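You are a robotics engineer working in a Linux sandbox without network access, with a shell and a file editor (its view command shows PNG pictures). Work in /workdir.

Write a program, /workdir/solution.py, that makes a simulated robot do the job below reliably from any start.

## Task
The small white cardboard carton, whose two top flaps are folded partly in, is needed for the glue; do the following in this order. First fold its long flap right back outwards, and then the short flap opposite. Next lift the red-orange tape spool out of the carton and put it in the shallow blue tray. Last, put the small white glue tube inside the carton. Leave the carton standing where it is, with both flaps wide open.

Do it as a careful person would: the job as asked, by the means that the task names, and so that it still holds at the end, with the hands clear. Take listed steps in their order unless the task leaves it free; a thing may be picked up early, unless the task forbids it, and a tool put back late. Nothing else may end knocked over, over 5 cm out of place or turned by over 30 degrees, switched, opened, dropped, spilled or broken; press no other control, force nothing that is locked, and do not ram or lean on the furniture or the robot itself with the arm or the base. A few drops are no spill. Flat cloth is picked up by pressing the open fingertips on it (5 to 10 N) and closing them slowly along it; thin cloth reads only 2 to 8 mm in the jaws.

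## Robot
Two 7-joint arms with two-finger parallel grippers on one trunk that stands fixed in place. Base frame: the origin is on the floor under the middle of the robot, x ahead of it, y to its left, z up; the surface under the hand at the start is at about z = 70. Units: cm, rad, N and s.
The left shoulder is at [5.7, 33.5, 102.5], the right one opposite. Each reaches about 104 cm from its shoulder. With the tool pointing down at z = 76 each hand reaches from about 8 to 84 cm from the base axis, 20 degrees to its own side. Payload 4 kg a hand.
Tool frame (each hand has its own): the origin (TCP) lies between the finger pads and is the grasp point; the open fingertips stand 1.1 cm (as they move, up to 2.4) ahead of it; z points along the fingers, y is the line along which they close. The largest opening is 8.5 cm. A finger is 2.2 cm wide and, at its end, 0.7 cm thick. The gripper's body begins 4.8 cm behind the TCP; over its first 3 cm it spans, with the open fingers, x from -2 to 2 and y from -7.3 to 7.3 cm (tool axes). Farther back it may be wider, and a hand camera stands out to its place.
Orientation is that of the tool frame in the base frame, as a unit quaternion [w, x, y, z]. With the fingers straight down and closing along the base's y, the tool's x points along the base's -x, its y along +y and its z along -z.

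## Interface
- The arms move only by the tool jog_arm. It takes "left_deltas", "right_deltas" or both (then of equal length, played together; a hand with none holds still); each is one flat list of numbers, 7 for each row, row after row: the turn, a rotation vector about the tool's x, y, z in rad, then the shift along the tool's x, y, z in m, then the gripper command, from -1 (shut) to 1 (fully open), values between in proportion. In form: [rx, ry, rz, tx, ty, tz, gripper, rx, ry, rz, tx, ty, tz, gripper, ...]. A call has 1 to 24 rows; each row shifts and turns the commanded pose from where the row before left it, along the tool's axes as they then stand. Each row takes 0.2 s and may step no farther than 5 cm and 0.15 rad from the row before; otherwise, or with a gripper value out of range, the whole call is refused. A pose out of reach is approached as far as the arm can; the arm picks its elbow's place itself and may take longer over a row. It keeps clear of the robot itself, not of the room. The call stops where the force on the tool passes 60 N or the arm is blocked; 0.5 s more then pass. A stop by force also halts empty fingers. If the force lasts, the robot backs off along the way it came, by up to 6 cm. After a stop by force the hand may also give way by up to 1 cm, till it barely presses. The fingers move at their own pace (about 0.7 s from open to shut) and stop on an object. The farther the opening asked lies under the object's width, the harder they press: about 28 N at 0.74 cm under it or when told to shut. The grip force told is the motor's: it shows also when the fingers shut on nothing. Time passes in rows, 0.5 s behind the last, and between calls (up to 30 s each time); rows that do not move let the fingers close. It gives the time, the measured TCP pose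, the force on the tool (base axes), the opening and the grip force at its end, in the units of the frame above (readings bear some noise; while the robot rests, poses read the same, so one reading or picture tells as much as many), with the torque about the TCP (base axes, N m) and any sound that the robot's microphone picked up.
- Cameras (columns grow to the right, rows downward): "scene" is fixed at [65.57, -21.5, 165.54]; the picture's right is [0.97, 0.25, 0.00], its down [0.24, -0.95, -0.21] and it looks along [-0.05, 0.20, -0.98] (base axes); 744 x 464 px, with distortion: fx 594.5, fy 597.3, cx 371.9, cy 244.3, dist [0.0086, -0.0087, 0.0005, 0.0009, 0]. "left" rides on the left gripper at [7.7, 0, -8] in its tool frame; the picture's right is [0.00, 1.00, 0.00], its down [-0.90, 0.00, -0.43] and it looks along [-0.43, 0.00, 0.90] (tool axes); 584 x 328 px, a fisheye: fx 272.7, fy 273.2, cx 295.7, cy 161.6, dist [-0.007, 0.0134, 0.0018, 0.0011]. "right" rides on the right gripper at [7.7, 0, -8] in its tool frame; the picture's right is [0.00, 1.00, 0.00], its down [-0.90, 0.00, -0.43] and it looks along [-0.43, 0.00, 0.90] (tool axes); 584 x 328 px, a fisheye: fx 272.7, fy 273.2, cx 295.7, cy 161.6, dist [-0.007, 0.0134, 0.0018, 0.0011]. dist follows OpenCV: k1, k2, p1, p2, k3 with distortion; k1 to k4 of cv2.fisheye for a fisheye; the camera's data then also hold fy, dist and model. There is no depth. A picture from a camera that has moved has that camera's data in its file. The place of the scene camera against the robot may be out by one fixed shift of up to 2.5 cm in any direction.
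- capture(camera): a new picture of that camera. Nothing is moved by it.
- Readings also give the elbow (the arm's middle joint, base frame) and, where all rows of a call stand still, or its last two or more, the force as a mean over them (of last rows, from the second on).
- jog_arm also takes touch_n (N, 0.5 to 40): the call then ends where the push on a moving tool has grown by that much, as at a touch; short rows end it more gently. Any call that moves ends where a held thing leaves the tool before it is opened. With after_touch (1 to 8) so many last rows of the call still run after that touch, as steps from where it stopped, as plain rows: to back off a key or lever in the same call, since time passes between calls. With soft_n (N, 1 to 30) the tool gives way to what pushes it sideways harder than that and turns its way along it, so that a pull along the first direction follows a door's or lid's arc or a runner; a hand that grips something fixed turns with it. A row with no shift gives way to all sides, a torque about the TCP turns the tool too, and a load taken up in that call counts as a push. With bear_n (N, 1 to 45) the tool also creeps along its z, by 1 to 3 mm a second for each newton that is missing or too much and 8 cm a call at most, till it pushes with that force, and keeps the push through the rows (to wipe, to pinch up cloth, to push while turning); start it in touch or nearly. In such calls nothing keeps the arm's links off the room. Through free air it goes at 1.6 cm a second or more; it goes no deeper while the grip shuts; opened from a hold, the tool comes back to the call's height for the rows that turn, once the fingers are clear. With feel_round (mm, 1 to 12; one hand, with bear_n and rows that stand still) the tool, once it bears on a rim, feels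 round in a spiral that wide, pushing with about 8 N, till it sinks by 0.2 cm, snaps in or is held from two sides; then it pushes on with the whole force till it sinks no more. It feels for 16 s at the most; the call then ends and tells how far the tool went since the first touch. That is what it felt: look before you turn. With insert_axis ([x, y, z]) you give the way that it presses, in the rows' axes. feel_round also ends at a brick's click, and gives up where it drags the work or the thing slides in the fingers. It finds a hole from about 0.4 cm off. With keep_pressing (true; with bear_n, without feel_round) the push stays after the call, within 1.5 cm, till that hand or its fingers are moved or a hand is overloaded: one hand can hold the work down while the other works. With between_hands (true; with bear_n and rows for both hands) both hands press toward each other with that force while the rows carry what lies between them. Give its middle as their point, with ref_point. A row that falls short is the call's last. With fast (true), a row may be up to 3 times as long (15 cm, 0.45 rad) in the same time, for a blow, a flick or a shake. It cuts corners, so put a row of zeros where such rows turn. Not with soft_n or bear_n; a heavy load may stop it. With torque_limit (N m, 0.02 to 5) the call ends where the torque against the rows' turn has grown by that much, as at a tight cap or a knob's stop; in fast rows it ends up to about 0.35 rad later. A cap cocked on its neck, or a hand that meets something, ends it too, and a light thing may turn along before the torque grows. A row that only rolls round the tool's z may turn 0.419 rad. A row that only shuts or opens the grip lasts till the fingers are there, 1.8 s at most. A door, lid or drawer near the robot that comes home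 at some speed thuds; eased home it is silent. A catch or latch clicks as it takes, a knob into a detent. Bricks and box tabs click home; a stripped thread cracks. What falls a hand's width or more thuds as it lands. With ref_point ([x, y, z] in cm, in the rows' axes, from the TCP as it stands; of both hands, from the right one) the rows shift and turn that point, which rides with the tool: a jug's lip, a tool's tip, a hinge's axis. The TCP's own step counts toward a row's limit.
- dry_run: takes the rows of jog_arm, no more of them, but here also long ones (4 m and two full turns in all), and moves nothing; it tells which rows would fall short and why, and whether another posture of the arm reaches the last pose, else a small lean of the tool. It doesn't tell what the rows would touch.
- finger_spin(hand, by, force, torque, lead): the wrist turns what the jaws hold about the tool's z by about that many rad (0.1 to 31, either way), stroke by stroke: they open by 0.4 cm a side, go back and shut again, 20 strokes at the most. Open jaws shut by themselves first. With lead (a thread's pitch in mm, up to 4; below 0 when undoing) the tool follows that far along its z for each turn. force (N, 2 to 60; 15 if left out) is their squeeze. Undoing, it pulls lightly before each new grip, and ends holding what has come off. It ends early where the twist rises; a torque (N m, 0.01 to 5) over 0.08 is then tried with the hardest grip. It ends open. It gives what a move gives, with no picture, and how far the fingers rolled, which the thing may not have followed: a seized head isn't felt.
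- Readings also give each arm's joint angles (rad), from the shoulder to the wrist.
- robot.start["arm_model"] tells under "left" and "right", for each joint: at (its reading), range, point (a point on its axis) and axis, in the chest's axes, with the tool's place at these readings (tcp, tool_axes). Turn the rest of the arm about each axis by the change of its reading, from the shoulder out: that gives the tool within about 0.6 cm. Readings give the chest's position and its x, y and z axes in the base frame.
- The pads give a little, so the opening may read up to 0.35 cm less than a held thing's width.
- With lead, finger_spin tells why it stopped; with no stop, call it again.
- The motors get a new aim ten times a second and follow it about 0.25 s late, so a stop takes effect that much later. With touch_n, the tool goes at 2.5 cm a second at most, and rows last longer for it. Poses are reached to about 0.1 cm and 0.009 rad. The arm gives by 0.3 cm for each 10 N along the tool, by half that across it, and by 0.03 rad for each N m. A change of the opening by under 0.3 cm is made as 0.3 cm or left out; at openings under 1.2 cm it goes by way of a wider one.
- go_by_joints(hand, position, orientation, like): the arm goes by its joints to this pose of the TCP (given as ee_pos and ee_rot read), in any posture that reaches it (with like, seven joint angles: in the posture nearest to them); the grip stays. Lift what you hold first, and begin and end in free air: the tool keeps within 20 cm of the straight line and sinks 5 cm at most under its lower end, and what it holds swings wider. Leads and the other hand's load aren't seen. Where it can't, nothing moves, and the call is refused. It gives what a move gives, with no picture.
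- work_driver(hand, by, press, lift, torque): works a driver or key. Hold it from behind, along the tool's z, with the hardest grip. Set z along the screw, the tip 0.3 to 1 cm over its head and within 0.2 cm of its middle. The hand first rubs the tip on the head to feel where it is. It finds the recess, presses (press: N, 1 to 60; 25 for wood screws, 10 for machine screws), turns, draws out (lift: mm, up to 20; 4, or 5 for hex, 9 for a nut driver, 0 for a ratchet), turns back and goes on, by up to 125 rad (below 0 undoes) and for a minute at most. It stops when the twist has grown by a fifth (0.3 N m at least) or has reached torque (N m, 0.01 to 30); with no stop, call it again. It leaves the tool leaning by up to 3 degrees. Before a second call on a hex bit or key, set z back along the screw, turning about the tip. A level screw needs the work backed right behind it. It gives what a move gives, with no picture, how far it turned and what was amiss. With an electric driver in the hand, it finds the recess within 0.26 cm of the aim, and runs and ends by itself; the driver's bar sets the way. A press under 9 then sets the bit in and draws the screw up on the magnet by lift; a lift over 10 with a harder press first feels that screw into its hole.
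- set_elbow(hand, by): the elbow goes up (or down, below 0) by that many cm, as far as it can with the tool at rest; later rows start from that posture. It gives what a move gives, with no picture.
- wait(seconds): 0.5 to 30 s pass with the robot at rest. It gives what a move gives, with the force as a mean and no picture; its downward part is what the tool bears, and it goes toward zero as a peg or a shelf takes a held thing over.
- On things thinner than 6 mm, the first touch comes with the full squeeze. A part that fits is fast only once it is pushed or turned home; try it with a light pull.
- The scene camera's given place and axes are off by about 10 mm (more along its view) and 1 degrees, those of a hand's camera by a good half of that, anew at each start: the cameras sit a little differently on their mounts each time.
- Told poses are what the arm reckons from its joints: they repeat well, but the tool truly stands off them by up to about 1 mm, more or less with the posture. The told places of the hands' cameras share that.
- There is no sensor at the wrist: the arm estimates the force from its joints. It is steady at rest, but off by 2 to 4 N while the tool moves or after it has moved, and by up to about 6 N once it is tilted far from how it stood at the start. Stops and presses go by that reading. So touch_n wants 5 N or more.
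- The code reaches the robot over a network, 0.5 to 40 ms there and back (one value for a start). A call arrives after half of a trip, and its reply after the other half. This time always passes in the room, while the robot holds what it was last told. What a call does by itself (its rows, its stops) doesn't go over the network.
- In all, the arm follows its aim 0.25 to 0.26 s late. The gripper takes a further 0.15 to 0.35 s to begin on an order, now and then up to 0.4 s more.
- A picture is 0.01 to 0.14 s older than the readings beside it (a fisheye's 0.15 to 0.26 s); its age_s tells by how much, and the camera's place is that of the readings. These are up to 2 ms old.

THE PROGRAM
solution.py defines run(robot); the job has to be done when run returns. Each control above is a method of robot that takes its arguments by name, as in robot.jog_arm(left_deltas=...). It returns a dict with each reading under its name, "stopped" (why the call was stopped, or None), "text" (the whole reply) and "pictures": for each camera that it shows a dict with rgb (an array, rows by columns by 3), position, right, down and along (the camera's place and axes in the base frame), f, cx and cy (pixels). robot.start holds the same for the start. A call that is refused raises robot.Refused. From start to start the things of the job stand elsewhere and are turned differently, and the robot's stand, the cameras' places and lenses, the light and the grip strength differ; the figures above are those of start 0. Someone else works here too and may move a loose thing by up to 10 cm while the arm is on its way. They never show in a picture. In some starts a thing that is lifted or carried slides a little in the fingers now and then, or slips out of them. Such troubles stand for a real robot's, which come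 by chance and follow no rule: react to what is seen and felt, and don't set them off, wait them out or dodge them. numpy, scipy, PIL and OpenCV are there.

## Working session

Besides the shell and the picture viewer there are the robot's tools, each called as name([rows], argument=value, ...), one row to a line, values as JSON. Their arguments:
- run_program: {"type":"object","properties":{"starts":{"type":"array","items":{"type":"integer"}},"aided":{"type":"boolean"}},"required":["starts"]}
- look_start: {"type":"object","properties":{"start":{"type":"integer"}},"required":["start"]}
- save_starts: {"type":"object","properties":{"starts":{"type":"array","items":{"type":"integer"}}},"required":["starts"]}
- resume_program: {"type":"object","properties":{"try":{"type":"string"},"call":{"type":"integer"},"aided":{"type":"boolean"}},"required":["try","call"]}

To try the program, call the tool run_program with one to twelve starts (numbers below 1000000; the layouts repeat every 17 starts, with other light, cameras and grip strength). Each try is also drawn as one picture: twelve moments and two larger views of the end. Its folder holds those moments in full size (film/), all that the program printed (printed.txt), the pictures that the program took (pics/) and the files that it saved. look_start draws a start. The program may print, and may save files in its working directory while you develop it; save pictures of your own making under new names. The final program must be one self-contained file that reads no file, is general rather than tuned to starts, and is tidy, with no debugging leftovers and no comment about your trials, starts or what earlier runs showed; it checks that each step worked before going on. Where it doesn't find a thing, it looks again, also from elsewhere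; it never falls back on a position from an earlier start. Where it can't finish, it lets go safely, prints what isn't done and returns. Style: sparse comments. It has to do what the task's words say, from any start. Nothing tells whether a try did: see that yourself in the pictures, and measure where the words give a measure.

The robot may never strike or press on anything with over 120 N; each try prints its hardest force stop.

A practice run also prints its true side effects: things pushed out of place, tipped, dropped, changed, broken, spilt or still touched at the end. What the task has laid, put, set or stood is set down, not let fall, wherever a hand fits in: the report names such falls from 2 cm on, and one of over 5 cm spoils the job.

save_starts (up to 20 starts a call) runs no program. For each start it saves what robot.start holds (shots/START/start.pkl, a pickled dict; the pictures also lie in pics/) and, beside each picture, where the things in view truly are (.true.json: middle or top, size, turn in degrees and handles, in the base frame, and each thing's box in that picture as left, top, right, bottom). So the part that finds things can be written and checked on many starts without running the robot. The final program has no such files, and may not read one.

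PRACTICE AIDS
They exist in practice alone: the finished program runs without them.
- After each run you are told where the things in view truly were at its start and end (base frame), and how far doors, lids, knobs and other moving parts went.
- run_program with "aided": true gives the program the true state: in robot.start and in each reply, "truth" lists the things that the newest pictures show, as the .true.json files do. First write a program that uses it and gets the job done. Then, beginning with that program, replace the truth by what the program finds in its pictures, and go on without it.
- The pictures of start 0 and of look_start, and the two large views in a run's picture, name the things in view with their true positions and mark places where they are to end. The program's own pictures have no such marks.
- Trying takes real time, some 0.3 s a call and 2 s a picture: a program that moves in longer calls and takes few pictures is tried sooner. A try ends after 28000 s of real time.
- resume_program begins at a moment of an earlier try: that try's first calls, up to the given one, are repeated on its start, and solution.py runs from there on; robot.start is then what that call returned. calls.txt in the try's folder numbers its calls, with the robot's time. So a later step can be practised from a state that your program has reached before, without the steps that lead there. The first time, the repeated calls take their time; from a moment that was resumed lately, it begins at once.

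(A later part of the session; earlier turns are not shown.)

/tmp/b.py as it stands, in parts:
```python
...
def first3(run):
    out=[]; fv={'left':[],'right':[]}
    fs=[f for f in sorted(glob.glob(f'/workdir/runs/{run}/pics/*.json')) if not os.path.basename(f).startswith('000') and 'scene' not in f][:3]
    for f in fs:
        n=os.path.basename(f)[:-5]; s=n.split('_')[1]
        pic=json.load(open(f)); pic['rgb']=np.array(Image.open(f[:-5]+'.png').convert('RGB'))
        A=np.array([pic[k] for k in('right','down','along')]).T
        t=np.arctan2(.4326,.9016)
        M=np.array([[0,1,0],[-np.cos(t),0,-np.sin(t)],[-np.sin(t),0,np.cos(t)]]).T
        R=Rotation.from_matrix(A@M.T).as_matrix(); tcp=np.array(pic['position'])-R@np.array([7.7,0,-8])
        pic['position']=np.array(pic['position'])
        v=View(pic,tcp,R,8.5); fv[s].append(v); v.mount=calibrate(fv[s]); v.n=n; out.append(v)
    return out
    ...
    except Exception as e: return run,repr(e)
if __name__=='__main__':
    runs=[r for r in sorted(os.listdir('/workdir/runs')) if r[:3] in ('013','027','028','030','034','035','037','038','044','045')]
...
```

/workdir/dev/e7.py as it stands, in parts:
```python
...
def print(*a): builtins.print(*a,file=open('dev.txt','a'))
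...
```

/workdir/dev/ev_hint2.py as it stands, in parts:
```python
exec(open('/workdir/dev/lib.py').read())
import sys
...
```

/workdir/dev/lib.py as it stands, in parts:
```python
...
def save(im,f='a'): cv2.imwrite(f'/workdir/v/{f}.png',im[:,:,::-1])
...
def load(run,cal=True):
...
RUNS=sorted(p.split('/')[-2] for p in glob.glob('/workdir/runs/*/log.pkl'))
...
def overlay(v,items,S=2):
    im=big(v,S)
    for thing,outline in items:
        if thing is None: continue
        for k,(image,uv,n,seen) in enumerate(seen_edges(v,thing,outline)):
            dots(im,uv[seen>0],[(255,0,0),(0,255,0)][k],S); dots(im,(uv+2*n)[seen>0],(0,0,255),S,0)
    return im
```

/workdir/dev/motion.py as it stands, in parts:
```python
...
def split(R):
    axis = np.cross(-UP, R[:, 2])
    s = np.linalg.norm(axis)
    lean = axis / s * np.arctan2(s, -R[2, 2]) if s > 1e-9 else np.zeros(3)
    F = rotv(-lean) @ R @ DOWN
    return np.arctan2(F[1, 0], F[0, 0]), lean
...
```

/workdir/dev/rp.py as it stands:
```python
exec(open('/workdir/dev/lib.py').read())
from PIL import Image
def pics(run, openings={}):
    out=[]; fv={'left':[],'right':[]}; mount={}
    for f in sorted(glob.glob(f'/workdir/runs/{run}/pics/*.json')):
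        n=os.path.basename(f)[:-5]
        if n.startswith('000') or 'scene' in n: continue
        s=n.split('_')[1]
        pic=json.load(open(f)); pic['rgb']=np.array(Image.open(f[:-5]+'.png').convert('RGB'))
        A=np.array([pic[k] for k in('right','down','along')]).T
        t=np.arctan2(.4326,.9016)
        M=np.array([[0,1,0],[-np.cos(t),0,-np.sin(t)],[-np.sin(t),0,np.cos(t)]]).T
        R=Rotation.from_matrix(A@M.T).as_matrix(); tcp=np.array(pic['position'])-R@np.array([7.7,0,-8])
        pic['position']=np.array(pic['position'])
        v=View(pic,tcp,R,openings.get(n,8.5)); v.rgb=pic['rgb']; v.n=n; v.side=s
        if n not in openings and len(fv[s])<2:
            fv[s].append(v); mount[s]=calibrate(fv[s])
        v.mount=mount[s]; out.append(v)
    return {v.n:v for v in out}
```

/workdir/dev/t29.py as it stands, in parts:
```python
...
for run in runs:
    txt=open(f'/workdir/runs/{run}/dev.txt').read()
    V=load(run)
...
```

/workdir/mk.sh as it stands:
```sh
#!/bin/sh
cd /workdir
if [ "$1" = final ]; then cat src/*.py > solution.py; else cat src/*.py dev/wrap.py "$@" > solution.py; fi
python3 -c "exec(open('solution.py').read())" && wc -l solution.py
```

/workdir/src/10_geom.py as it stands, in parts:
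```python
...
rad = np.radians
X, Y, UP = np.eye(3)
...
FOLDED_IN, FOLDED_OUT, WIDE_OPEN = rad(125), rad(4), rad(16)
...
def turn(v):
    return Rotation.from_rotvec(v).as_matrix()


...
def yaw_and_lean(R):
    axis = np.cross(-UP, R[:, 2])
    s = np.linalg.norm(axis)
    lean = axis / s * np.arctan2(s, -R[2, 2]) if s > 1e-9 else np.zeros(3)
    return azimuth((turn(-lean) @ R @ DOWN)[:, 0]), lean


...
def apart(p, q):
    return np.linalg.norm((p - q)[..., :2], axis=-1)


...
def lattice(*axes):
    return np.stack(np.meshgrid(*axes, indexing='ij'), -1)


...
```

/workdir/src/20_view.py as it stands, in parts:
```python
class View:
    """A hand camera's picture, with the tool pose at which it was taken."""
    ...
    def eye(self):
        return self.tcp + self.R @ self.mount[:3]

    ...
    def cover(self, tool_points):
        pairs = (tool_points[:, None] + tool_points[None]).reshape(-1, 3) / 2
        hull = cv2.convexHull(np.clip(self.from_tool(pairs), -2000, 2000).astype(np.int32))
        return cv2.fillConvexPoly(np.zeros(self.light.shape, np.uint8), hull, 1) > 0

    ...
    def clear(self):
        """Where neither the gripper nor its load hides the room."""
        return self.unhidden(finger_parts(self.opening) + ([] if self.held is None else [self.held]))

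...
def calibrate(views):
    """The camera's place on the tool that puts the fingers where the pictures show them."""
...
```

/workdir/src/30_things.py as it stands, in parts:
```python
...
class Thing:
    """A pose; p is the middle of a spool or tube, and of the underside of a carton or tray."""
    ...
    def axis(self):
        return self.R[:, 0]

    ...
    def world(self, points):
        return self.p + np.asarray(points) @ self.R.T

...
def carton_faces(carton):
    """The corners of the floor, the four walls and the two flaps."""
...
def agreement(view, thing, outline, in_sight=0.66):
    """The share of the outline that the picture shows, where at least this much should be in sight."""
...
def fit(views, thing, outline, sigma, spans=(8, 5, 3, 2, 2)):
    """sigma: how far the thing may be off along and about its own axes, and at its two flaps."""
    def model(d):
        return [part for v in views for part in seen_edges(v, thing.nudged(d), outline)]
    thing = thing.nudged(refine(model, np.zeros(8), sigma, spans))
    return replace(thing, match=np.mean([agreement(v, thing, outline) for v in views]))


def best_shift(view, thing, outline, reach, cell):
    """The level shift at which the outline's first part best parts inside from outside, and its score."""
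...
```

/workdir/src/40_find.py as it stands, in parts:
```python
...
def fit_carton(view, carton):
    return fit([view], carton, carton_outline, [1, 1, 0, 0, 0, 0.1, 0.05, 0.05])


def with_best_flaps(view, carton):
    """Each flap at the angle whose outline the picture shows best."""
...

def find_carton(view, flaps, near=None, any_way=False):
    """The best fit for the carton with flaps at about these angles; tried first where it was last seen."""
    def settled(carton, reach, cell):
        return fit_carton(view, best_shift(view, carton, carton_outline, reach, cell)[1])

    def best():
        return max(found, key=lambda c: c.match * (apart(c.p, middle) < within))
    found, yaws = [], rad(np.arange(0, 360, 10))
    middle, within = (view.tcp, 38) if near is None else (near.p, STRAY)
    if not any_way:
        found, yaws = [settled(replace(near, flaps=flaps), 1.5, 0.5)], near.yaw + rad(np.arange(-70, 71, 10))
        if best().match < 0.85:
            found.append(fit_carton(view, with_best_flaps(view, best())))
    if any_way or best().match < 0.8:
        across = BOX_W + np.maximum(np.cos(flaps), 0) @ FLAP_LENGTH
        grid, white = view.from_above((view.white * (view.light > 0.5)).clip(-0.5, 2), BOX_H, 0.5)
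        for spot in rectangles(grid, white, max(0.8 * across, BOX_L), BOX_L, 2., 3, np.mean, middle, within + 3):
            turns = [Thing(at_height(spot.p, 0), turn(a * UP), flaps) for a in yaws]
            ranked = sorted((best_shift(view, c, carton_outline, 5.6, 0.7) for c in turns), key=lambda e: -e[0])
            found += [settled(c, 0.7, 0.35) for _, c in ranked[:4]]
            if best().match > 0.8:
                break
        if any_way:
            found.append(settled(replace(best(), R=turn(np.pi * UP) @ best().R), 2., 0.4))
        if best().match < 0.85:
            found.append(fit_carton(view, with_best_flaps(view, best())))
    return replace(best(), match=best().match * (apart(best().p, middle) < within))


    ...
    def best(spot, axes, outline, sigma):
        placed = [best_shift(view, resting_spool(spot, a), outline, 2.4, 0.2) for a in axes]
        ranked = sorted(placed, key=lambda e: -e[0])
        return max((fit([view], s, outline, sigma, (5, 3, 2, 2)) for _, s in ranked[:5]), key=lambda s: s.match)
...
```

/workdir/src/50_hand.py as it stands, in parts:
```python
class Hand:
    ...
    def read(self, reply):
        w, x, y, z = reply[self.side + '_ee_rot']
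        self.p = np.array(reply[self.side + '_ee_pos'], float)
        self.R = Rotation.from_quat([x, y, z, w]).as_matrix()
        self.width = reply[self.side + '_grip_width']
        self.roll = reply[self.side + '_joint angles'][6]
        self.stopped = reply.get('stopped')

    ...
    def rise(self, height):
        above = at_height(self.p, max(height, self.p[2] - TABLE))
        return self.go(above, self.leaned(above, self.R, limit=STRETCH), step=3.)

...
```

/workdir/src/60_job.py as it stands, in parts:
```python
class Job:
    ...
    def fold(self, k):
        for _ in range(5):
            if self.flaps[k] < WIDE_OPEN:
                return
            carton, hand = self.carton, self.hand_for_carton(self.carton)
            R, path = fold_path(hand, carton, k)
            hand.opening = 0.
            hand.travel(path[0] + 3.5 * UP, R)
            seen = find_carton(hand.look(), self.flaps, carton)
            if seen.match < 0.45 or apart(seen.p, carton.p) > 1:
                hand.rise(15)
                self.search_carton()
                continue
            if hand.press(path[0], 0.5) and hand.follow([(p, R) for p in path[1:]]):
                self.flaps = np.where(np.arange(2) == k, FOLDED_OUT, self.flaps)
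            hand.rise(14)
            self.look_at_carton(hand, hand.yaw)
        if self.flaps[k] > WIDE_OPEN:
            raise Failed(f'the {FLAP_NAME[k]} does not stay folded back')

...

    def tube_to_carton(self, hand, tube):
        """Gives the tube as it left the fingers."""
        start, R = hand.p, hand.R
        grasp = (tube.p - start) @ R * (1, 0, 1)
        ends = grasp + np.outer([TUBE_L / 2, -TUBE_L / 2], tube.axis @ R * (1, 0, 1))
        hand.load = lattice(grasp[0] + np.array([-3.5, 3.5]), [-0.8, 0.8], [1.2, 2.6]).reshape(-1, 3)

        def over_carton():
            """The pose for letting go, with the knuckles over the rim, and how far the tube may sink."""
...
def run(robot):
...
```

View /workdir/runs/047_start730004/film.png

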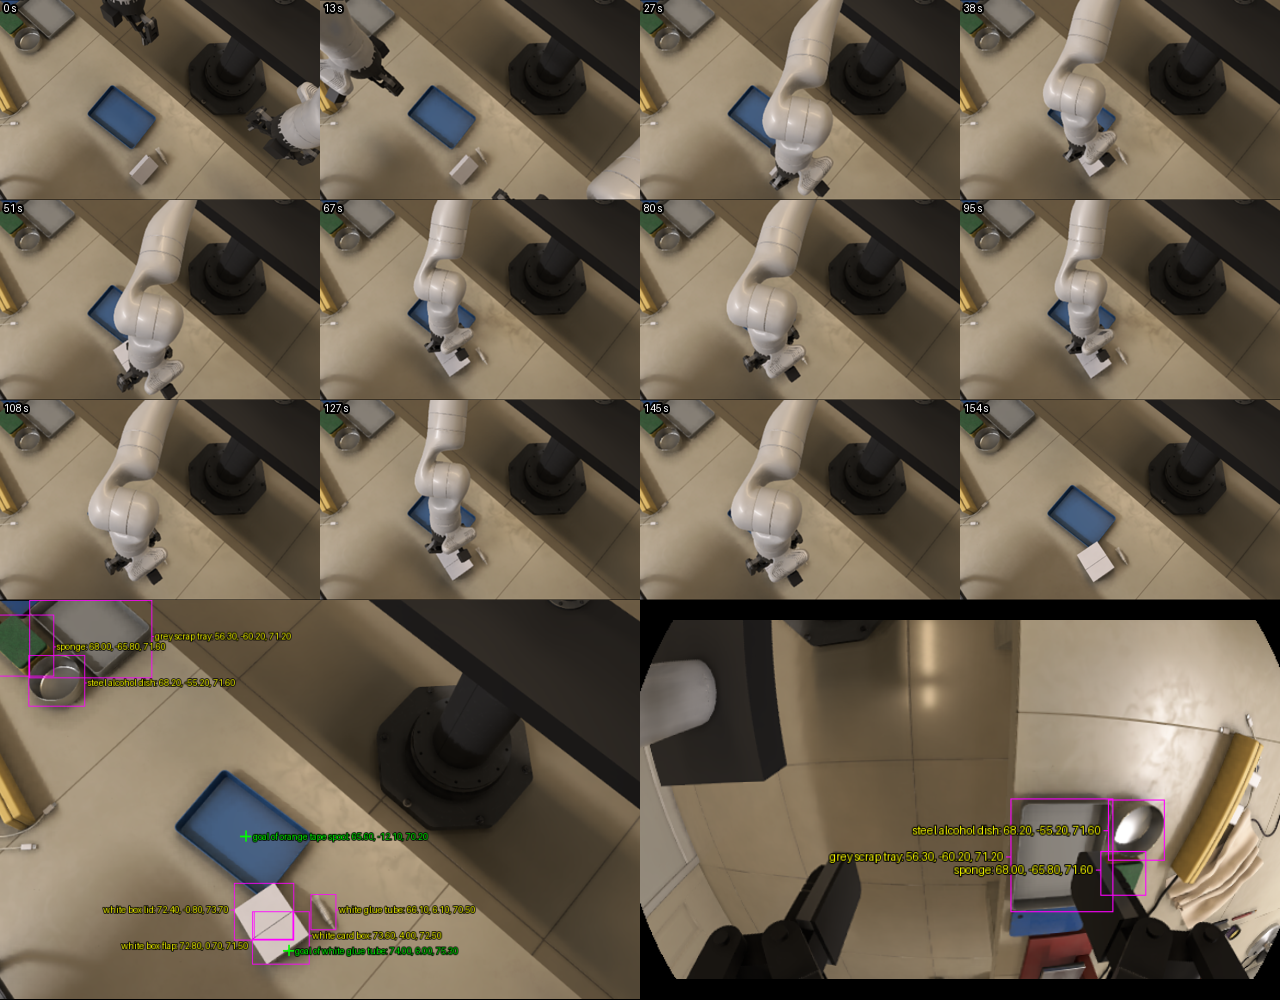

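```bash
cd /workdir && head -34 runs/047_start730004/calls.txt | tr '\n' ';'; ls runs/047_start730004/pics/*.png | xargs -n1 basename | tr '\n' ' '; ls runs/047_start730004/film
```

```text
1 5.4 s jog_arm;2 6.1 s jog_arm;3 7.1 s wait;4 7.1 s capture;5 12.7 s jog_arm;6 13.4 s jog_arm;7 14.4 s wait;8 14.4 s capture;9 19.7 s jog_arm;10 21.8 s jog_arm;11 22.8 s wait;12 22.8 s capture;13 27.2 s jog_arm;14 28.1 s jog_arm;15 29.1 s wait;16 29.1 s capture;17 33.2 s jog_arm;18 37.3 s jog_arm;19 38.4 s jog_arm;20 39.9 s jog_arm;21 40.9 s wait;22 40.9 s capture;23 45.0 s jog_arm;24 45.7 s jog_arm;25 46.7 s wait;26 46.7 s capture;27 49.5 s jog_arm;28 50.8 s jog_arm;29 54.1 s jog_arm;30 55.1 s wait;31 55.1 s capture;32 61.0 s jog_arm;33 62.1 s jog_arm;34 63.2 s wait;000_left.png 000_right.png 000_scene.png 005_left.png 010_right.png 015_right.png 020_right.png 028_right.png 033_right.png 039_right.png 044_right.png 054_right.png 059_right.png 064_right.png 074_right.png 079_right.png 083_right.png 088_right.png 097_right.png 102_right.png 00_0s.png
01_13s.png
02_27s.png
03_38s.png
04_51s.png
05_67s.png
06_80s.png
07_95s.png
08_108s.png
09_127s.png
10_145s.png
11_154s.png
```

```bash
cd /workdir && cat > /tmp/a.py <<'E'
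exec(open('/workdir/dev/rp.py').read())
V=pics('047_start730004',{'020_right':0,**{n:8.4 for n in '028_right 033_right 039_right 044_right 054_right 059_right 064_right 074_right 079_right 083_right 088_right 097_right 102_right'.split()}})
ims=[]
fl=np.array([FOLDED_IN]*2)
H=[]
def sh(n,c): print(n,c.p,np.degrees(c.yaw).round(),np.degrees(c.flaps).round(),round(c.match,2))
for n in ('005_left','010_right'):
    v=V[n]; c=find_carton(v,fl,any_way=True); sh(n,c); c=replace(c,match=agreement(v,c,carton_outline,1)); H.append(c); print(c.match, v.mount-v.told)
    ims.append(overlay(v,[(c,carton_outline)])[:420])
h=max(H,key=lambda c:c.match)
v=V['015_right']; print(v.tcp, v.mount-v.told); c=find_carton(v,fl,h,any_way=True); sh('015',c); ims.append(overlay(v,[(c,carton_outline)])[:480])
t=Thing(np.array([73.,5,70]),np.eye(3),fl); sh('true',replace(t,match=agreement(v,t,carton_outline))); sh('true fit',fit_carton(v,t))
v=V['020_right']; print(v.tcp); s=find_carton(v,c.flaps,c); sh('020',s); ims.append(overlay(v,[(s,carton_outline)]))
save(np.vstack(ims))
E
python3 /tmp/a.py
```

```text
005_left [73.193  4.912 70.   ] -3.0 [123. 125.] 0.92
0.9199803471565247 [ 0.803  0.146 -0.884  0.003  0.006 -0.003]
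010_right [73.438  5.07  70.   ] -0.0 [123. 124.] 0.98
0.9776112147739955 [-0.409 -0.111  0.336  0.003  0.011  0.004]
[71.463  3.975 87.791] [-0.411 -0.117  0.336  0.003  0.011  0.004]
015 [73.26   4.916 70.   ] 179.0 [134. 125.] 0.86
true [73.  5. 70.] 0.0 [125. 125.] 0.42
true fit [73.218  4.986 70.   ] -2.0 [125. 123.] 0.81
[72.762  7.999 83.589]
020 [72.868  4.719 70.   ] 173.0 [112.  96.] 0.58
```

View /workdir/v/a.png

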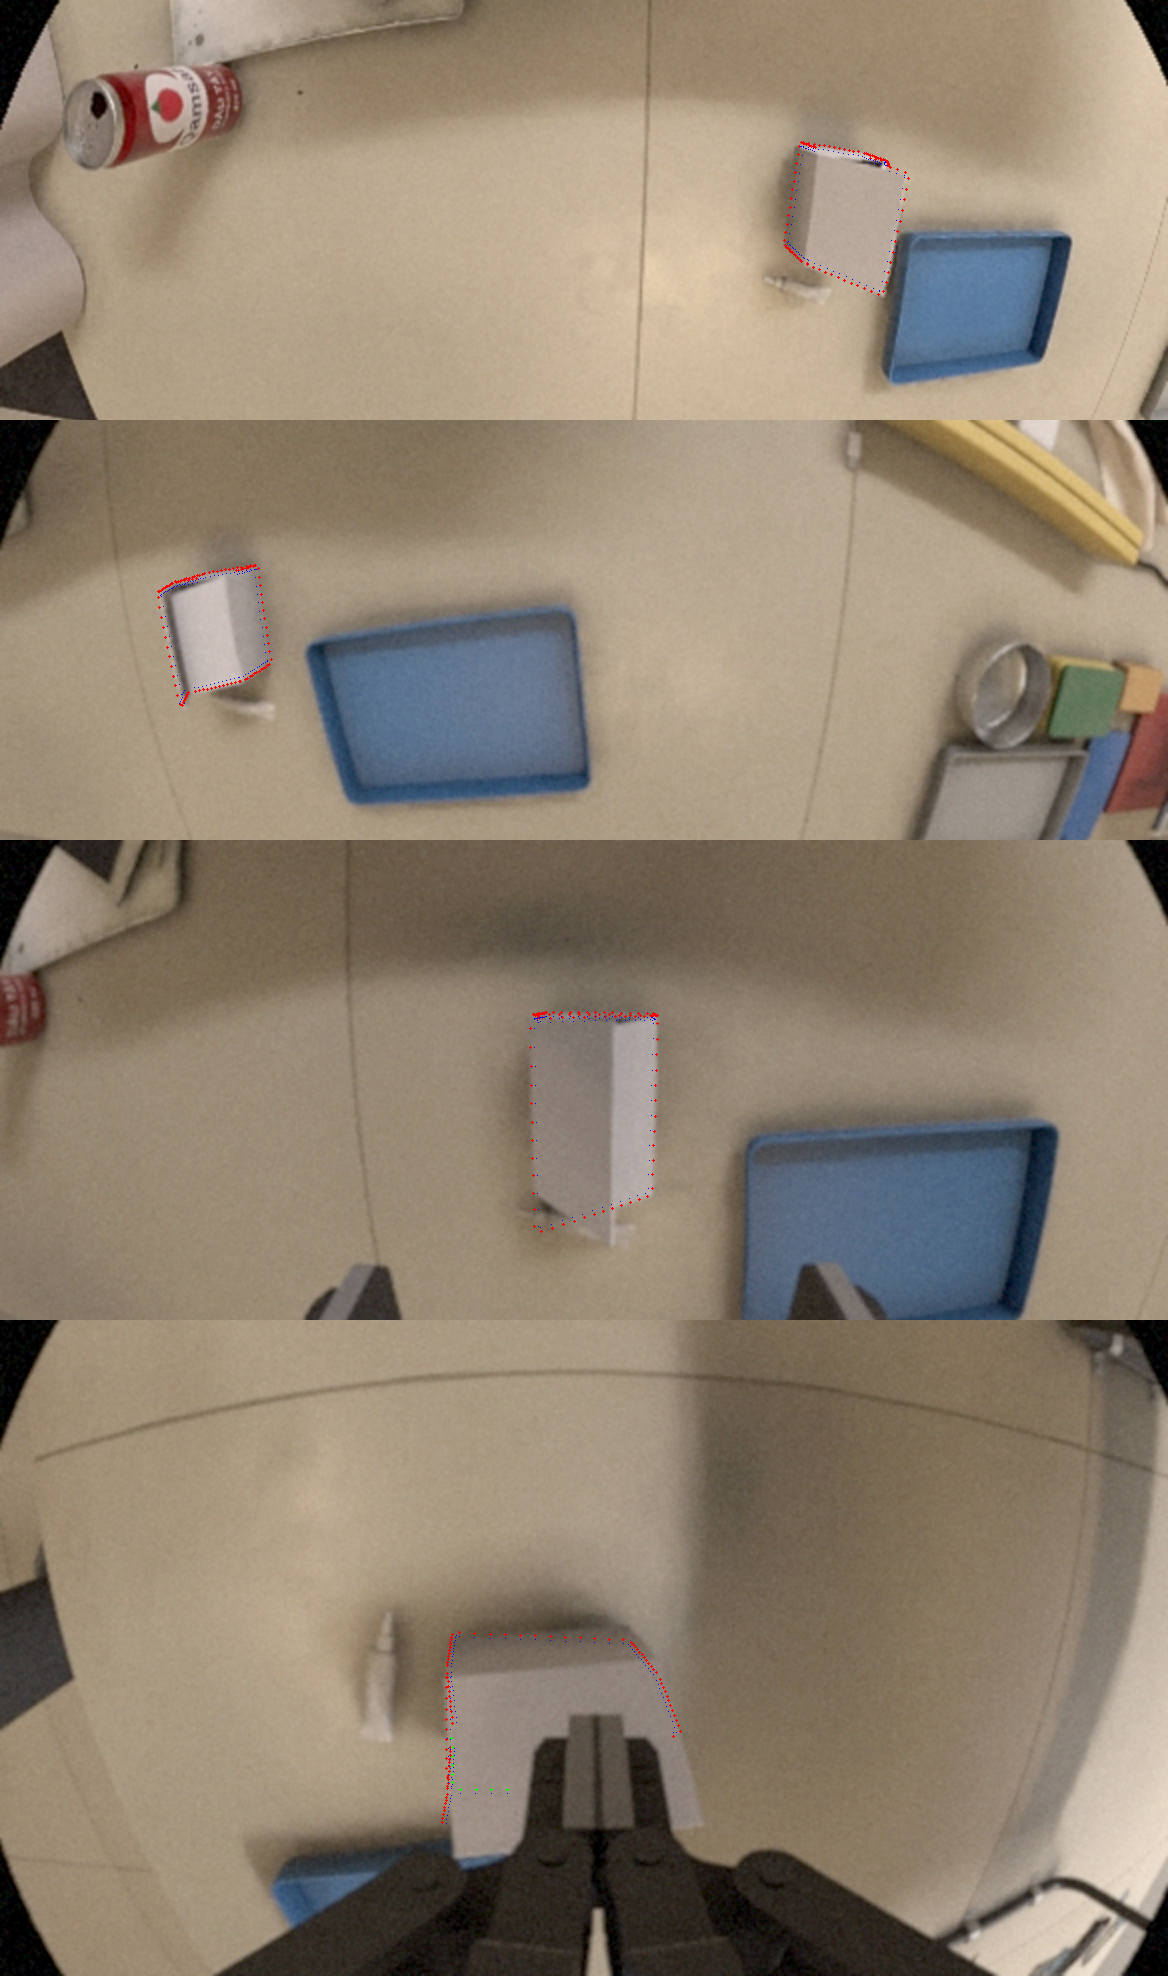

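```bash
cd /workdir && grep -A1 -E "^LOOK.* (fold|open_flaps/fold) \[" runs/0[2-4]*/dev.txt | grep -E "find_carton.* m 0\.[0-6]" | cut -c1-150
cat > /tmp/d.py <<'E'
exec(open('/tmp/b.py').read().split("def one")[0].replace("][:3]","][:4]").replace("v=View(pic,tcp,R,8.5); fv[s].append(v); v.mount=calibrate(fv[s]);","op=8.5 if len(out)<3 else 0; v=View(pic,tcp,R,op); fv[s]+=[v] if op else []; v.mount=calibrate(fv[s]);"))
def settled(view,c,reach,cell): return fit_carton(view,best_shift(view,c,carton_outline,reach,cell)[1])
def both(v,c):
    out=[]
    for a in (0,np.pi):
        t=replace(c,R=turn(a*UP)@c.R)
        f=max([settled(v,t,2.,.4),settled(v,t,.7,.35)],key=lambda x:x.match)
        if f.match<.85: f=max([f,fit_carton(v,with_best_flaps(v,f))],key=lambda x:x.match)
        out.append(round(float(f.match),2))
    return out
def one(run):
    V=first3(run); fl=np.array([FOLDED_IN]*2)
    c=find_carton(V[1],fl,any_way=True)
    t=Thing(c.p,np.eye(3),fl)
    r=[both(v,t) for v in V[:3]]
    if len(V)>3:
        r.append([round(float(find_carton(V[3],fl,replace(t,R=turn(a*UP))).match),2) for a in (0,np.pi)])
    return run,round(np.degrees(c.yaw)),r,[round(v.tcp[2]) for v in V]
if __name__=='__main__':
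    runs=[r for r in sorted(os.listdir('/workdir/runs')) if r[:3] in ('034','035','037','038','044','045','047')]
    with Pool(2) as p:
        R=p.map(one,runs)
    pickle.dump(R,open('/tmp/d.pkl','wb'))
E
OMP_NUM_THREADS=1 timeout 575 python3 /tmp/d.py; python3 - <<'E'
import pickle,numpy as np
R=pickle.load(open('/tmp/d.pkl','rb'))
print(len(R),[r[:2] for r in R if abs(r[1])>20])
for k,n in enumerate(['left','right','close']):
    print(n,sorted((round(r[2][k][0]-r[2][k][1],2),r[0][4:]) for r in R if k<2 or r[3][2]<90)[:8])
print('check look right',sorted(r[2][3][0] for r in R if len(r[3])>3 and r[3][3]<85)[:10],'wrong',sorted(r[2][3][1] for r in R if len(r[3])>3 and r[3][3]<85)[::-1][:10])
E
```

```text
runs/028_start126/dev.txt-     find_carton [72.57  3.36 70.  ] yaw -180 tilt 0 m 0.44 flaps [  0. 140.]
runs/028_start126/dev.txt-     find_carton [72.57  3.38 70.  ] yaw -180 tilt 0 m 0.48 flaps [172. 132.]
runs/028_start126/dev.txt-     find_carton [72.55  3.36 70.  ] yaw -180 tilt 0 m 0.48 flaps [172. 132.]
runs/028_start126/dev.txt-     find_carton [72.55  3.35 70.  ] yaw 180 tilt 0 m 0.46 flaps [  0. 140.]
runs/030_start143/dev.txt-     find_carton [72.79  3.14 70.  ] yaw 180 tilt 0 m 0.57 flaps [  0. 112.]
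84 []
left [(-0.03, 'start171'), (-0.01, 'start183'), (0.01, 'start166'), (0.01, 'start188'), (0.03, 'start154'), (0.03, 'start4008'), (0.03, 'start730010'), (0.04, 'start187')]
right [(-0.06, 'start176'), (-0.06, 'start191'), (-0.05, 'start168'), (-0.05, 'start172'), (-0.05, 'start4004'), (-0.05, 'start5202'), (-0.04, 'start155'), (-0.04, 'start170')]
close [(0.0, 'start4002'), (0.0, 'start5211'), (0.01, 'start160'), (0.01, 'start192'), (0.02, 'start5207'), (0.03, 'start155'), (0.03, 'start163'), (0.03, 'start177')]
check look right [0.52, 0.54, 0.65, 0.68, 0.73, 0.74, 0.75, 0.76, 0.77, 0.77] wrong [0.9, 0.84, 0.84, 0.8, 0.8, 0.77, 0.77, 0.72, 0.71, 0.7]
```

```bash
cd /workdir && grep -B14 -m1 -E "find_carton.*m 0\.44 flaps \[  0. 140" runs/028_start126/dev.txt | cut -c1-140 | grep -v find_tubes; echo; grep -B12 -m1 -E "find_carton.*m 0\.57 flaps \[  0. 112" runs/030_start143/dev.txt | cut -c1-140 | grep -v find_tubes
cat > /tmp/e.py <<'E'
exec(open('/tmp/b.py').read().split("def one")[0])
S=[1, 1, 0, 0, 0, 0.1, 0.05, 0.05]
def one(run):
    V=first3(run); fl=np.array([FOLDED_IN]*2)
    if V[2].tcp[2]>90: return None
    h=find_carton(V[1],fl,any_way=True)
    c=find_carton(V[2],fl,h,any_way=True)
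    if c.match<.7 or apart(c.p,h.p)>2: return None
    R=c.R if c.axis[0]>0 else turn(np.pi*UP)@c.R
    out=[]
    for k in (0,1):
        out.append([round(float(fit([V[2],V[k]],Thing(c.p,turn(a*UP)@R,fl),carton_outline,S).match),2) for a in (0,np.pi)])
    return run,out
if __name__=='__main__':
    runs=[r for r in sorted(os.listdir('/workdir/runs')) if r[:3] in ('034','035','037','038','044','045','047')]
    with Pool(2) as p:
        R=[r for r in p.map(one,runs) if r]
    for k in (0,1):
        print(len(R),'margins',sorted((round(r[1][k][0]-r[1][k][1],2),r[0][9:]) for r in R)[:8],'right',sorted(r[1][k][0] for r in R)[:6])
E
OMP_NUM_THREADS=1 timeout 575 python3 /tmp/e.py
```

```text
LOOK 0 call 4 7.0 left survey [71.96 22.08 98.07]
LOOK 1 call 8 14.4 right survey [ 71.95 -22.04  97.99]
     find_tray [ 65.5 -12.   70. ] yaw 98 tilt 0 m 1.00
     find_carton [73.25  4.99 70.  ] yaw -2 tilt 0 m 0.90 flaps [125. 125.]
     find_carton [73.05  5.3  70.  ] yaw 0 tilt 0 m 0.97 flaps [123. 124.]
LOOK 2 call 12 22.4 right search_carton/search/look_closely [71.18  4.22 87.69]
     find_carton [73.03  5.09 70.  ] yaw 180 tilt 0 m 0.94 flaps [132. 125.]
LOOK 3 call 16 28.7 right fold [72.58  8.39 83.32]
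     find_carton [72.57  3.36 70.  ] yaw -180 tilt 0 m 0.44 flaps [  0. 140.]

LOOK 0 call 4 7.1 left survey [72.   22.07 97.99]
LOOK 1 call 8 14.4 right survey [ 71.99 -21.97  98.  ]
     find_tray [ 66. -12.  70.] yaw 98 tilt 0 m 1.00
     find_carton [73.35  4.89 70.  ] yaw -3 tilt 0 m 0.89 flaps [122. 125.]
     find_carton [73.12  5.03 70.  ] yaw 0 tilt 0 m 1.00 flaps [131. 124.]
LOOK 2 call 12 22.6 right search_carton/search/look_closely [71.53  4.04 87.92]
     find_carton [73.11  5.01 70.  ] yaw -180 tilt 0 m 0.94 flaps [133. 125.]
LOOK 3 call 16 29.0 right fold [72.57  8.4  83.27]
     find_carton [72.79  3.14 70.  ] yaw 180 tilt 0 m 0.57 flaps [  0. 112.]
81 margins [(0.02, '156'), (0.02, '194'), (0.02, '5207'), (0.03, '165'), (0.03, '5205'), (0.03, '730011'), (0.04, '152'), (0.04, '4005')] right [0.57, 0.59, 0.6, 0.62, 0.63, 0.63]
81 margins [(-0.05, '177'), (0.03, '180'), (0.04, '730001'), (0.04, '730004'), (0.05, '171'), (0.05, '189'), (0.06, '164'), (0.06, '5209')] right [0.58, 0.62, 0.65, 0.66, 0.7, 0.72]
```

```bash
cd /workdir && cat > /tmp/f.py <<'E'
exec(open('/tmp/b.py').read().split("def one")[0])
def vote(view,c):
    a,b=(np.any([view.cover((f-view.tcp)@view.R) for f in w.world(carton_faces(w))],0) for w in (c,replace(c,R=turn(np.pi*UP)@c.R)))
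    d=(1.*a-b)*view.clear
    return np.sum(d*(2*view.white.clip(0,1)-1))/max(abs(d).sum(),1),abs(d).sum()
def one(run):
    V=first3(run); fl=np.array([FOLDED_IN]*2)
    h=find_carton(V[1],fl,any_way=True)
    if V[2].tcp[2]>90: return None
    c=find_carton(V[2],fl,h,any_way=True)
    if c.match<.7 or apart(c.p,h.p)>2: return None
    R=c.R if c.axis[0]>0 else turn(np.pi*UP)@c.R
    return run,[vote(v,Thing(c.p,R,fl)) for v in V],c.axis[0]>0
if __name__=='__main__':
    runs=[r for r in sorted(os.listdir('/workdir/runs')) if r[:3] in ('013','027','028','030','034','035','037','038','044','045','047')]
    with Pool(2) as p:
        R=[r for r in p.map(one,runs) if r]
    print('wrong now',[r[0] for r in R if not r[2]])
    for k in (0,1,2):
        print(len(R),sorted((round(float(r[1][k][0]),2),r[0][9:]) for r in R)[:8],'median',np.median([r[1][k][0] for r in R]).round(2),'area',np.percentile([r[1][k][1] for r in R],[0,50]))
E
OMP_NUM_THREADS=1 timeout 575 python3 /tmp/f.py
```

```text
wrong now ['028_start126', '030_start143', '038_start4002', '047_start730004']
129 [(0.67, '182'), (0.68, '114'), (0.72, '730003'), (0.73, '116'), (0.74, '156'), (0.75, '187'), (0.77, '121'), (0.77, '148')] median 0.87 area [578. 741.]
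129 [(0.38, '110'), (0.39, '183'), (0.47, '730004'), (0.48, '113'), (0.48, '149'), (0.5, '195'), (0.53, '144'), (0.53, '730010')] median 0.72 area [647. 768.]
129 [(0.39, '143'), (0.42, '4002'), (0.43, '730004'), (0.44, '160'), (0.46, '126'), (0.49, '110'), (0.49, '126'), (0.54, '5209')] median 0.8 area [ 46. 325.]
```

```bash
cd /workdir && python3 - <<'E'
p='src/40_find.py'; s=open(p).read()
s=s.replace('''def find_carton(view, flaps, near=None, any_way=False):''','''def whiteness(view, carton):
    """By how much the white pixels outweigh the others within the carton's silhouette."""
    inside = np.any([view.cover((face - view.tcp) @ view.R) for face in carton.world(carton_faces(carton))], 0)
    return np.sum(inside * view.clear * (view.white.clip(0, 1) - 0.5))


def right_way_round(view, carton, flaps):
    """The outline changes little when the flaps swap sides, but the area that they cover does."""
    turned = Thing(carton.p, turn(np.pi * UP) @ carton.R, flaps)
    return fit_carton(view, turned) if whiteness(view, turned) > whiteness(view, carton) else carton


def find_carton(view, flaps, near=None, any_way=False):''')
s=s.replace('''    return replace(best(), match=best().match * (apart(best().p, middle) < within))
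''','''    carton = right_way_round(view, best(), flaps)
    return replace(carton, match=carton.match * (apart(carton.p, middle) < within))
''')
open(p,'w').write(s)
E
cat > /tmp/g.py <<'E'
exec(open('/workdir/dev/lib.py').read())
import re
from multiprocessing import Pool
def area(view,c): return np.any([view.cover((f-view.tcp)@view.R) for f in c.world(carton_faces(c))],0)
def one(run):
    res={}; k=None
    for l in open(f'/workdir/runs/{run}/dev.txt'):
        if l.startswith('LOOK'): k=int(l.split()[1])
        m=re.match(r'\s+find_carton \[(.*?)\] yaw (\S+) tilt \S+ m (\S+)(?: flaps \[(.*?)\])?',l)
        if m and k not in res and m[4]: res[k]=Thing(np.array(m[1].split(),float),turn(rad(float(m[2]))*UP),rad(np.array(m[4].split(),float)),float(m[3]))
    out=[]
    for v in load(run):
        c=res.get(v.k)
        if c is None or v.k<2 or c.match<.44: continue
        if 'tube_to_carton' in v.tag: v.held=lattice([-3.5,3.5],[-.8,.8],[1.2,2.6]).reshape(-1,3)
        t=replace(c,R=turn(np.pi*UP)@c.R)
        n=np.sum((area(v,c)^area(v,t))*v.clear)
        out.append((v.tag.split('/')[-1]+('%d'%(c.flaps<1).sum()),round(float(2*(whiteness(v,c)-whiteness(v,t))/max(n,1)),2),int(n),run[:3]+run[9:],v.k,c.match,round(np.degrees(c.yaw))))
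    return out
if __name__=='__main__':
    runs=[r for r in RUNS if r[:3] in ('027','028','030','034','035')]
    with Pool(2) as p: R=sum(p.map(one,runs),[])
    for tag in sorted({r[0] for r in R}):
        a=sorted(r[1:] for r in R if r[0]==tag); print(tag,len(a),a[:5])
E
OMP_NUM_THREADS=1 timeout 575 python3 /tmp/g.py
```

```text
fold0 50 [(0.25, 128, '028126', 5, 0.48, -180), (0.37, 114, '028126', 7, 0.48, -180), (0.64, 1013, '034160', 3, 0.85, 0), (0.64, 1031, '028137', 3, 0.99, 1), (0.68, 1015, '028132', 3, 0.93, -2)]
fold1 52 [(0.4, 6442, '030143', 3, 0.57, 180), (0.54, 14465, '028132', 5, 0.93, 0), (0.54, 14849, '028137', 5, 0.96, 0), (0.55, 7858, '028126', 9, 0.46, 180), (0.55, 7864, '028126', 3, 0.44, -180)]
look_at_carton1 48 [(0.51, 13895, '030143', 6, 0.92, 0), (0.55, 15129, '034157', 4, 0.99, 0), (0.6, 14089, '030140', 4, 1.0, 0), (0.6, 14254, '034160', 4, 0.96, 1), (0.62, 14702, '030147', 4, 0.98, 0)]
look_at_carton2 102 [(0.56, 5956, '034157', 6, 0.95, 0), (0.56, 6201, '034157', 24, 0.97, 0), (0.58, 5747, '030140', 6, 0.96, 0), (0.63, 5525, '030140', 15, 1.0, 0), (0.63, 5929, '030144', 6, 0.95, 0)]
look_closely0 53 [(-0.41, 459, '030143', 2, 0.94, -180), (-0.39, 495, '028126', 4, 0.93, -180), (-0.38, 551, '028126', 8, 0.94, -180), (-0.37, 526, '028126', 6, 0.92, -180), (-0.34, 495, '028126', 2, 0.94, 180)]
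look_for_tube0 2 [(0.56, 761, '030149', 10, 0.51, -28), (0.94, 742, '028132', 10, 0.5, 0)]
look_for_tube1 2 [(0.61, 3314, '030149', 12, 0.47, -24), (1.0, 6404, '028131', 14, 0.68, -1)]
look_for_tube2 55 [(0.19, 4528, '028126', 18, 0.96, 0), (0.19, 4621, '027126', 10, 0.91, 0), (0.21, 4613, '027126', 20, 0.88, 0), (0.27, 2600, '030145', 114, 0.96, 1), (0.33, 2316, '034157', 19, 0.85, 0)]
spool_from_carton2 51 [(0.52, 9820, '034157', 7, 0.97, 0), (0.53, 7204, '030149', 7, 0.95, 0), (0.56, 6328, '028137', 7, 0.96, 0), (0.57, 8548, '034160', 7, 0.96, 0), (0.59, 9097, '030140', 7, 0.97, 0)]
tube_to_carton2 46 [(0.7, 8296, '030140', 14, 0.99, 0), (0.72, 7956, '030143', 14, 1.0, 0), (0.76, 7222, '034155', 12, 1.0, 0), (0.77, 8047, '028133', 20, 1.0, -1), (0.82, 8061, '030147', 16, 0.99, 0)]
```

```bash
cd /workdir && python3 - <<'E'
p='src/60_job.py'; s=open(p).read()
s=s.replace("if seen.match < 0.45 or apart(seen.p, carton.p) > 1:\n                hand.rise(15)","if seen.match < 0.6 or apart(seen.p, carton.p) > 1 or seen.axis @ carton.axis < 0.95:\n                hand.rise(15)")
open(p,'w').write(s)
E
python3 /tmp/a.py
python3 - <<'E'
import glob,re,numpy as np
d=[]
for f in sorted(glob.glob('/workdir/runs/0[2-4]*/dev.txt')):
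    tag=None; last=None
    for l in open(f):
        if l.startswith('LOOK'): tag=l.split()[6]
        m=re.match(r'\s+find_carton \[(.*?)\] yaw (\S+) tilt \S+ m (\S+)',l)
        if m:
            y=float(m[2])
            if tag.endswith('fold') and last is not None: d.append(abs((y-last+180)%360-180))
            else: last=y
print(len(d),sorted(d)[::-1][:12])
E
cat > /tmp/h.py <<'E'
exec(open('/tmp/b.py').read().split("def one")[0])
fl=np.array([FOLDED_IN]*2)
for run in ['028_start126', '030_start143', '038_start4002', '047_start730004','044_start194','045_start5209']:
    V=first3(run); H=[find_carton(v,fl,any_way=True) for v in V[:2]]; c=find_carton(V[2],fl,H[1],any_way=True)
    print(run,[(round(np.degrees(x.yaw)),round(x.match,2)) for x in H],c.p,np.degrees(c.yaw).round(),np.degrees(c.flaps).round(),round(c.match,2))
E
python3 /tmp/h.py
```

```text
005_left [73.193  4.912 70.   ] -3.0 [123. 125.] 0.92
0.9199803471565247 [ 0.803  0.146 -0.884  0.003  0.006 -0.003]
010_right [73.438  5.07  70.   ] -0.0 [123. 124.] 0.98
0.9776112147739955 [-0.409 -0.111  0.336  0.003  0.011  0.004]
[71.463  3.975 87.791] [-0.411 -0.117  0.336  0.003  0.011  0.004]
015 [73.218  4.986 70.   ] -2.0 [125. 123.] 0.81
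true [73.  5. 70.] 0.0 [125. 125.] 0.42
true fit [73.218  4.986 70.   ] -2.0 [125. 123.] 0.81
[72.762  7.999 83.589]
020 [72.909  3.205 70.   ] 0.0 [128.   0.] 0.54
150 [2.0, 2.0, 1.0, 1.0, 1.0, 1.0, 1.0, 1.0, 1.0, 1.0, 1.0, 1.0]
028_start126 [(-2, np.float64(0.9)), (0, np.float64(0.97))] [73.014  5.147 70.   ] -1.0 [124. 123.] 0.95
030_start143 [(-1, np.float64(0.89)), (0, np.float64(1.0))] [73.221  5.02  70.   ] 0.0 [125. 123.] 0.93
038_start4002 [(-3, np.float64(0.93)), (0, np.float64(0.98))] [73.239  4.975 70.   ] -1.0 [124. 122.] 0.87
047_start730004 [(-3, np.float64(0.92)), (0, np.float64(0.98))] [73.218  4.986 70.   ] -2.0 [125. 123.] 0.81
044_start194 [(-3, np.float64(0.9)), (1, np.float64(0.91))] [73.162  5.029 70.   ] 0.0 [124. 124.] 0.96
045_start5209 [(-2, np.float64(0.94)), (0, np.float64(0.95))] [73.041  5.158 70.   ] -0.0 [125. 122.] 0.87
```

```bash
cd /workdir && cat > /tmp/a2.py <<'E'
exec(open('/tmp/a.py').read().split("ims=[]")[0])
fl=np.array([FOLDED_IN]*2)
v=V['020_right']; t=Thing(np.array([73.1,5,70]),np.eye(3),fl); f=fit_carton(v,t); print(agreement(v,t,carton_outline),f.p,np.degrees(f.flaps),f.match, np.degrees(yaw_and_lean(v.R)[1]))
a=overlay(v,[(f,carton_outline)])[200:,250:900]
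w=cv2.resize(np.repeat((v.white.clip(-1,2)*80+80)[...,None]*(0.5+0.5*v.clear[...,None]),3,2).astype(np.uint8),None,fx=2,fy=2)[200:,250:900]
save(np.hstack([a,w]))
E
python3 /tmp/a2.py
```

```text
0.6578489164026772 [73.125  4.876 70.   ] [122.809 125.   ] 0.6635039058732398 [  5.83 -10.84   0.  ]
```

View /workdir/v/a.png

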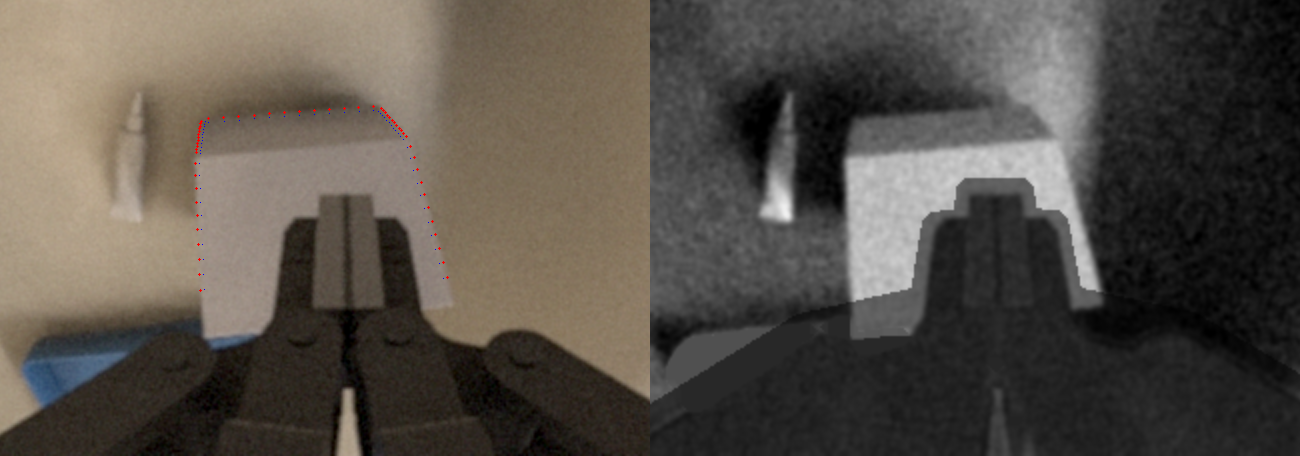

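```bash
cd /workdir && sed -i 's/if seen.match < 0.6 or apart(seen.p, carton.p) > 1 or/if seen.match < 0.5 or apart(seen.p, carton.p) > 1 or/' src/60_job.py && ./mk.sh final && awk 'length>120' solution.py | wc -l; diff dev/solution_046.py solution.py; cp solution.py dev/solution_048.py; rm -rf dev/src_bak5; cp -r src dev/src_bak5
```

```text
1271 solution.py
0
481a482,493
> def whiteness(view, carton):
>     """By how much the white pixels outweigh the others within the carton's silhouette."""
>     inside = np.any([view.cover((face - view.tcp) @ view.R) for face in carton.world(carton_faces(carton))], 0)
>     return np.sum(inside * view.clear * (view.white.clip(0, 1) - 0.5))
> 
> 
> def right_way_round(view, carton, flaps):
>     """The outline changes little when the flaps swap sides, but the area that they cover does."""
>     turned = Thing(carton.p, turn(np.pi * UP) @ carton.R, flaps)
>     return fit_carton(view, turned) if whiteness(view, turned) > whiteness(view, carton) else carton
> 
> 
508c520,521
<     return replace(best(), match=best().match * (apart(best().p, middle) < within))
---
>     carton = right_way_round(view, best(), flaps)
>     return replace(carton, match=carton.match * (apart(carton.p, middle) < within))
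894c907
<             if seen.match < 0.45 or apart(seen.p, carton.p) > 1:
---
>             if seen.match < 0.5 or apart(seen.p, carton.p) > 1 or seen.axis @ carton.axis < 0.95:
```

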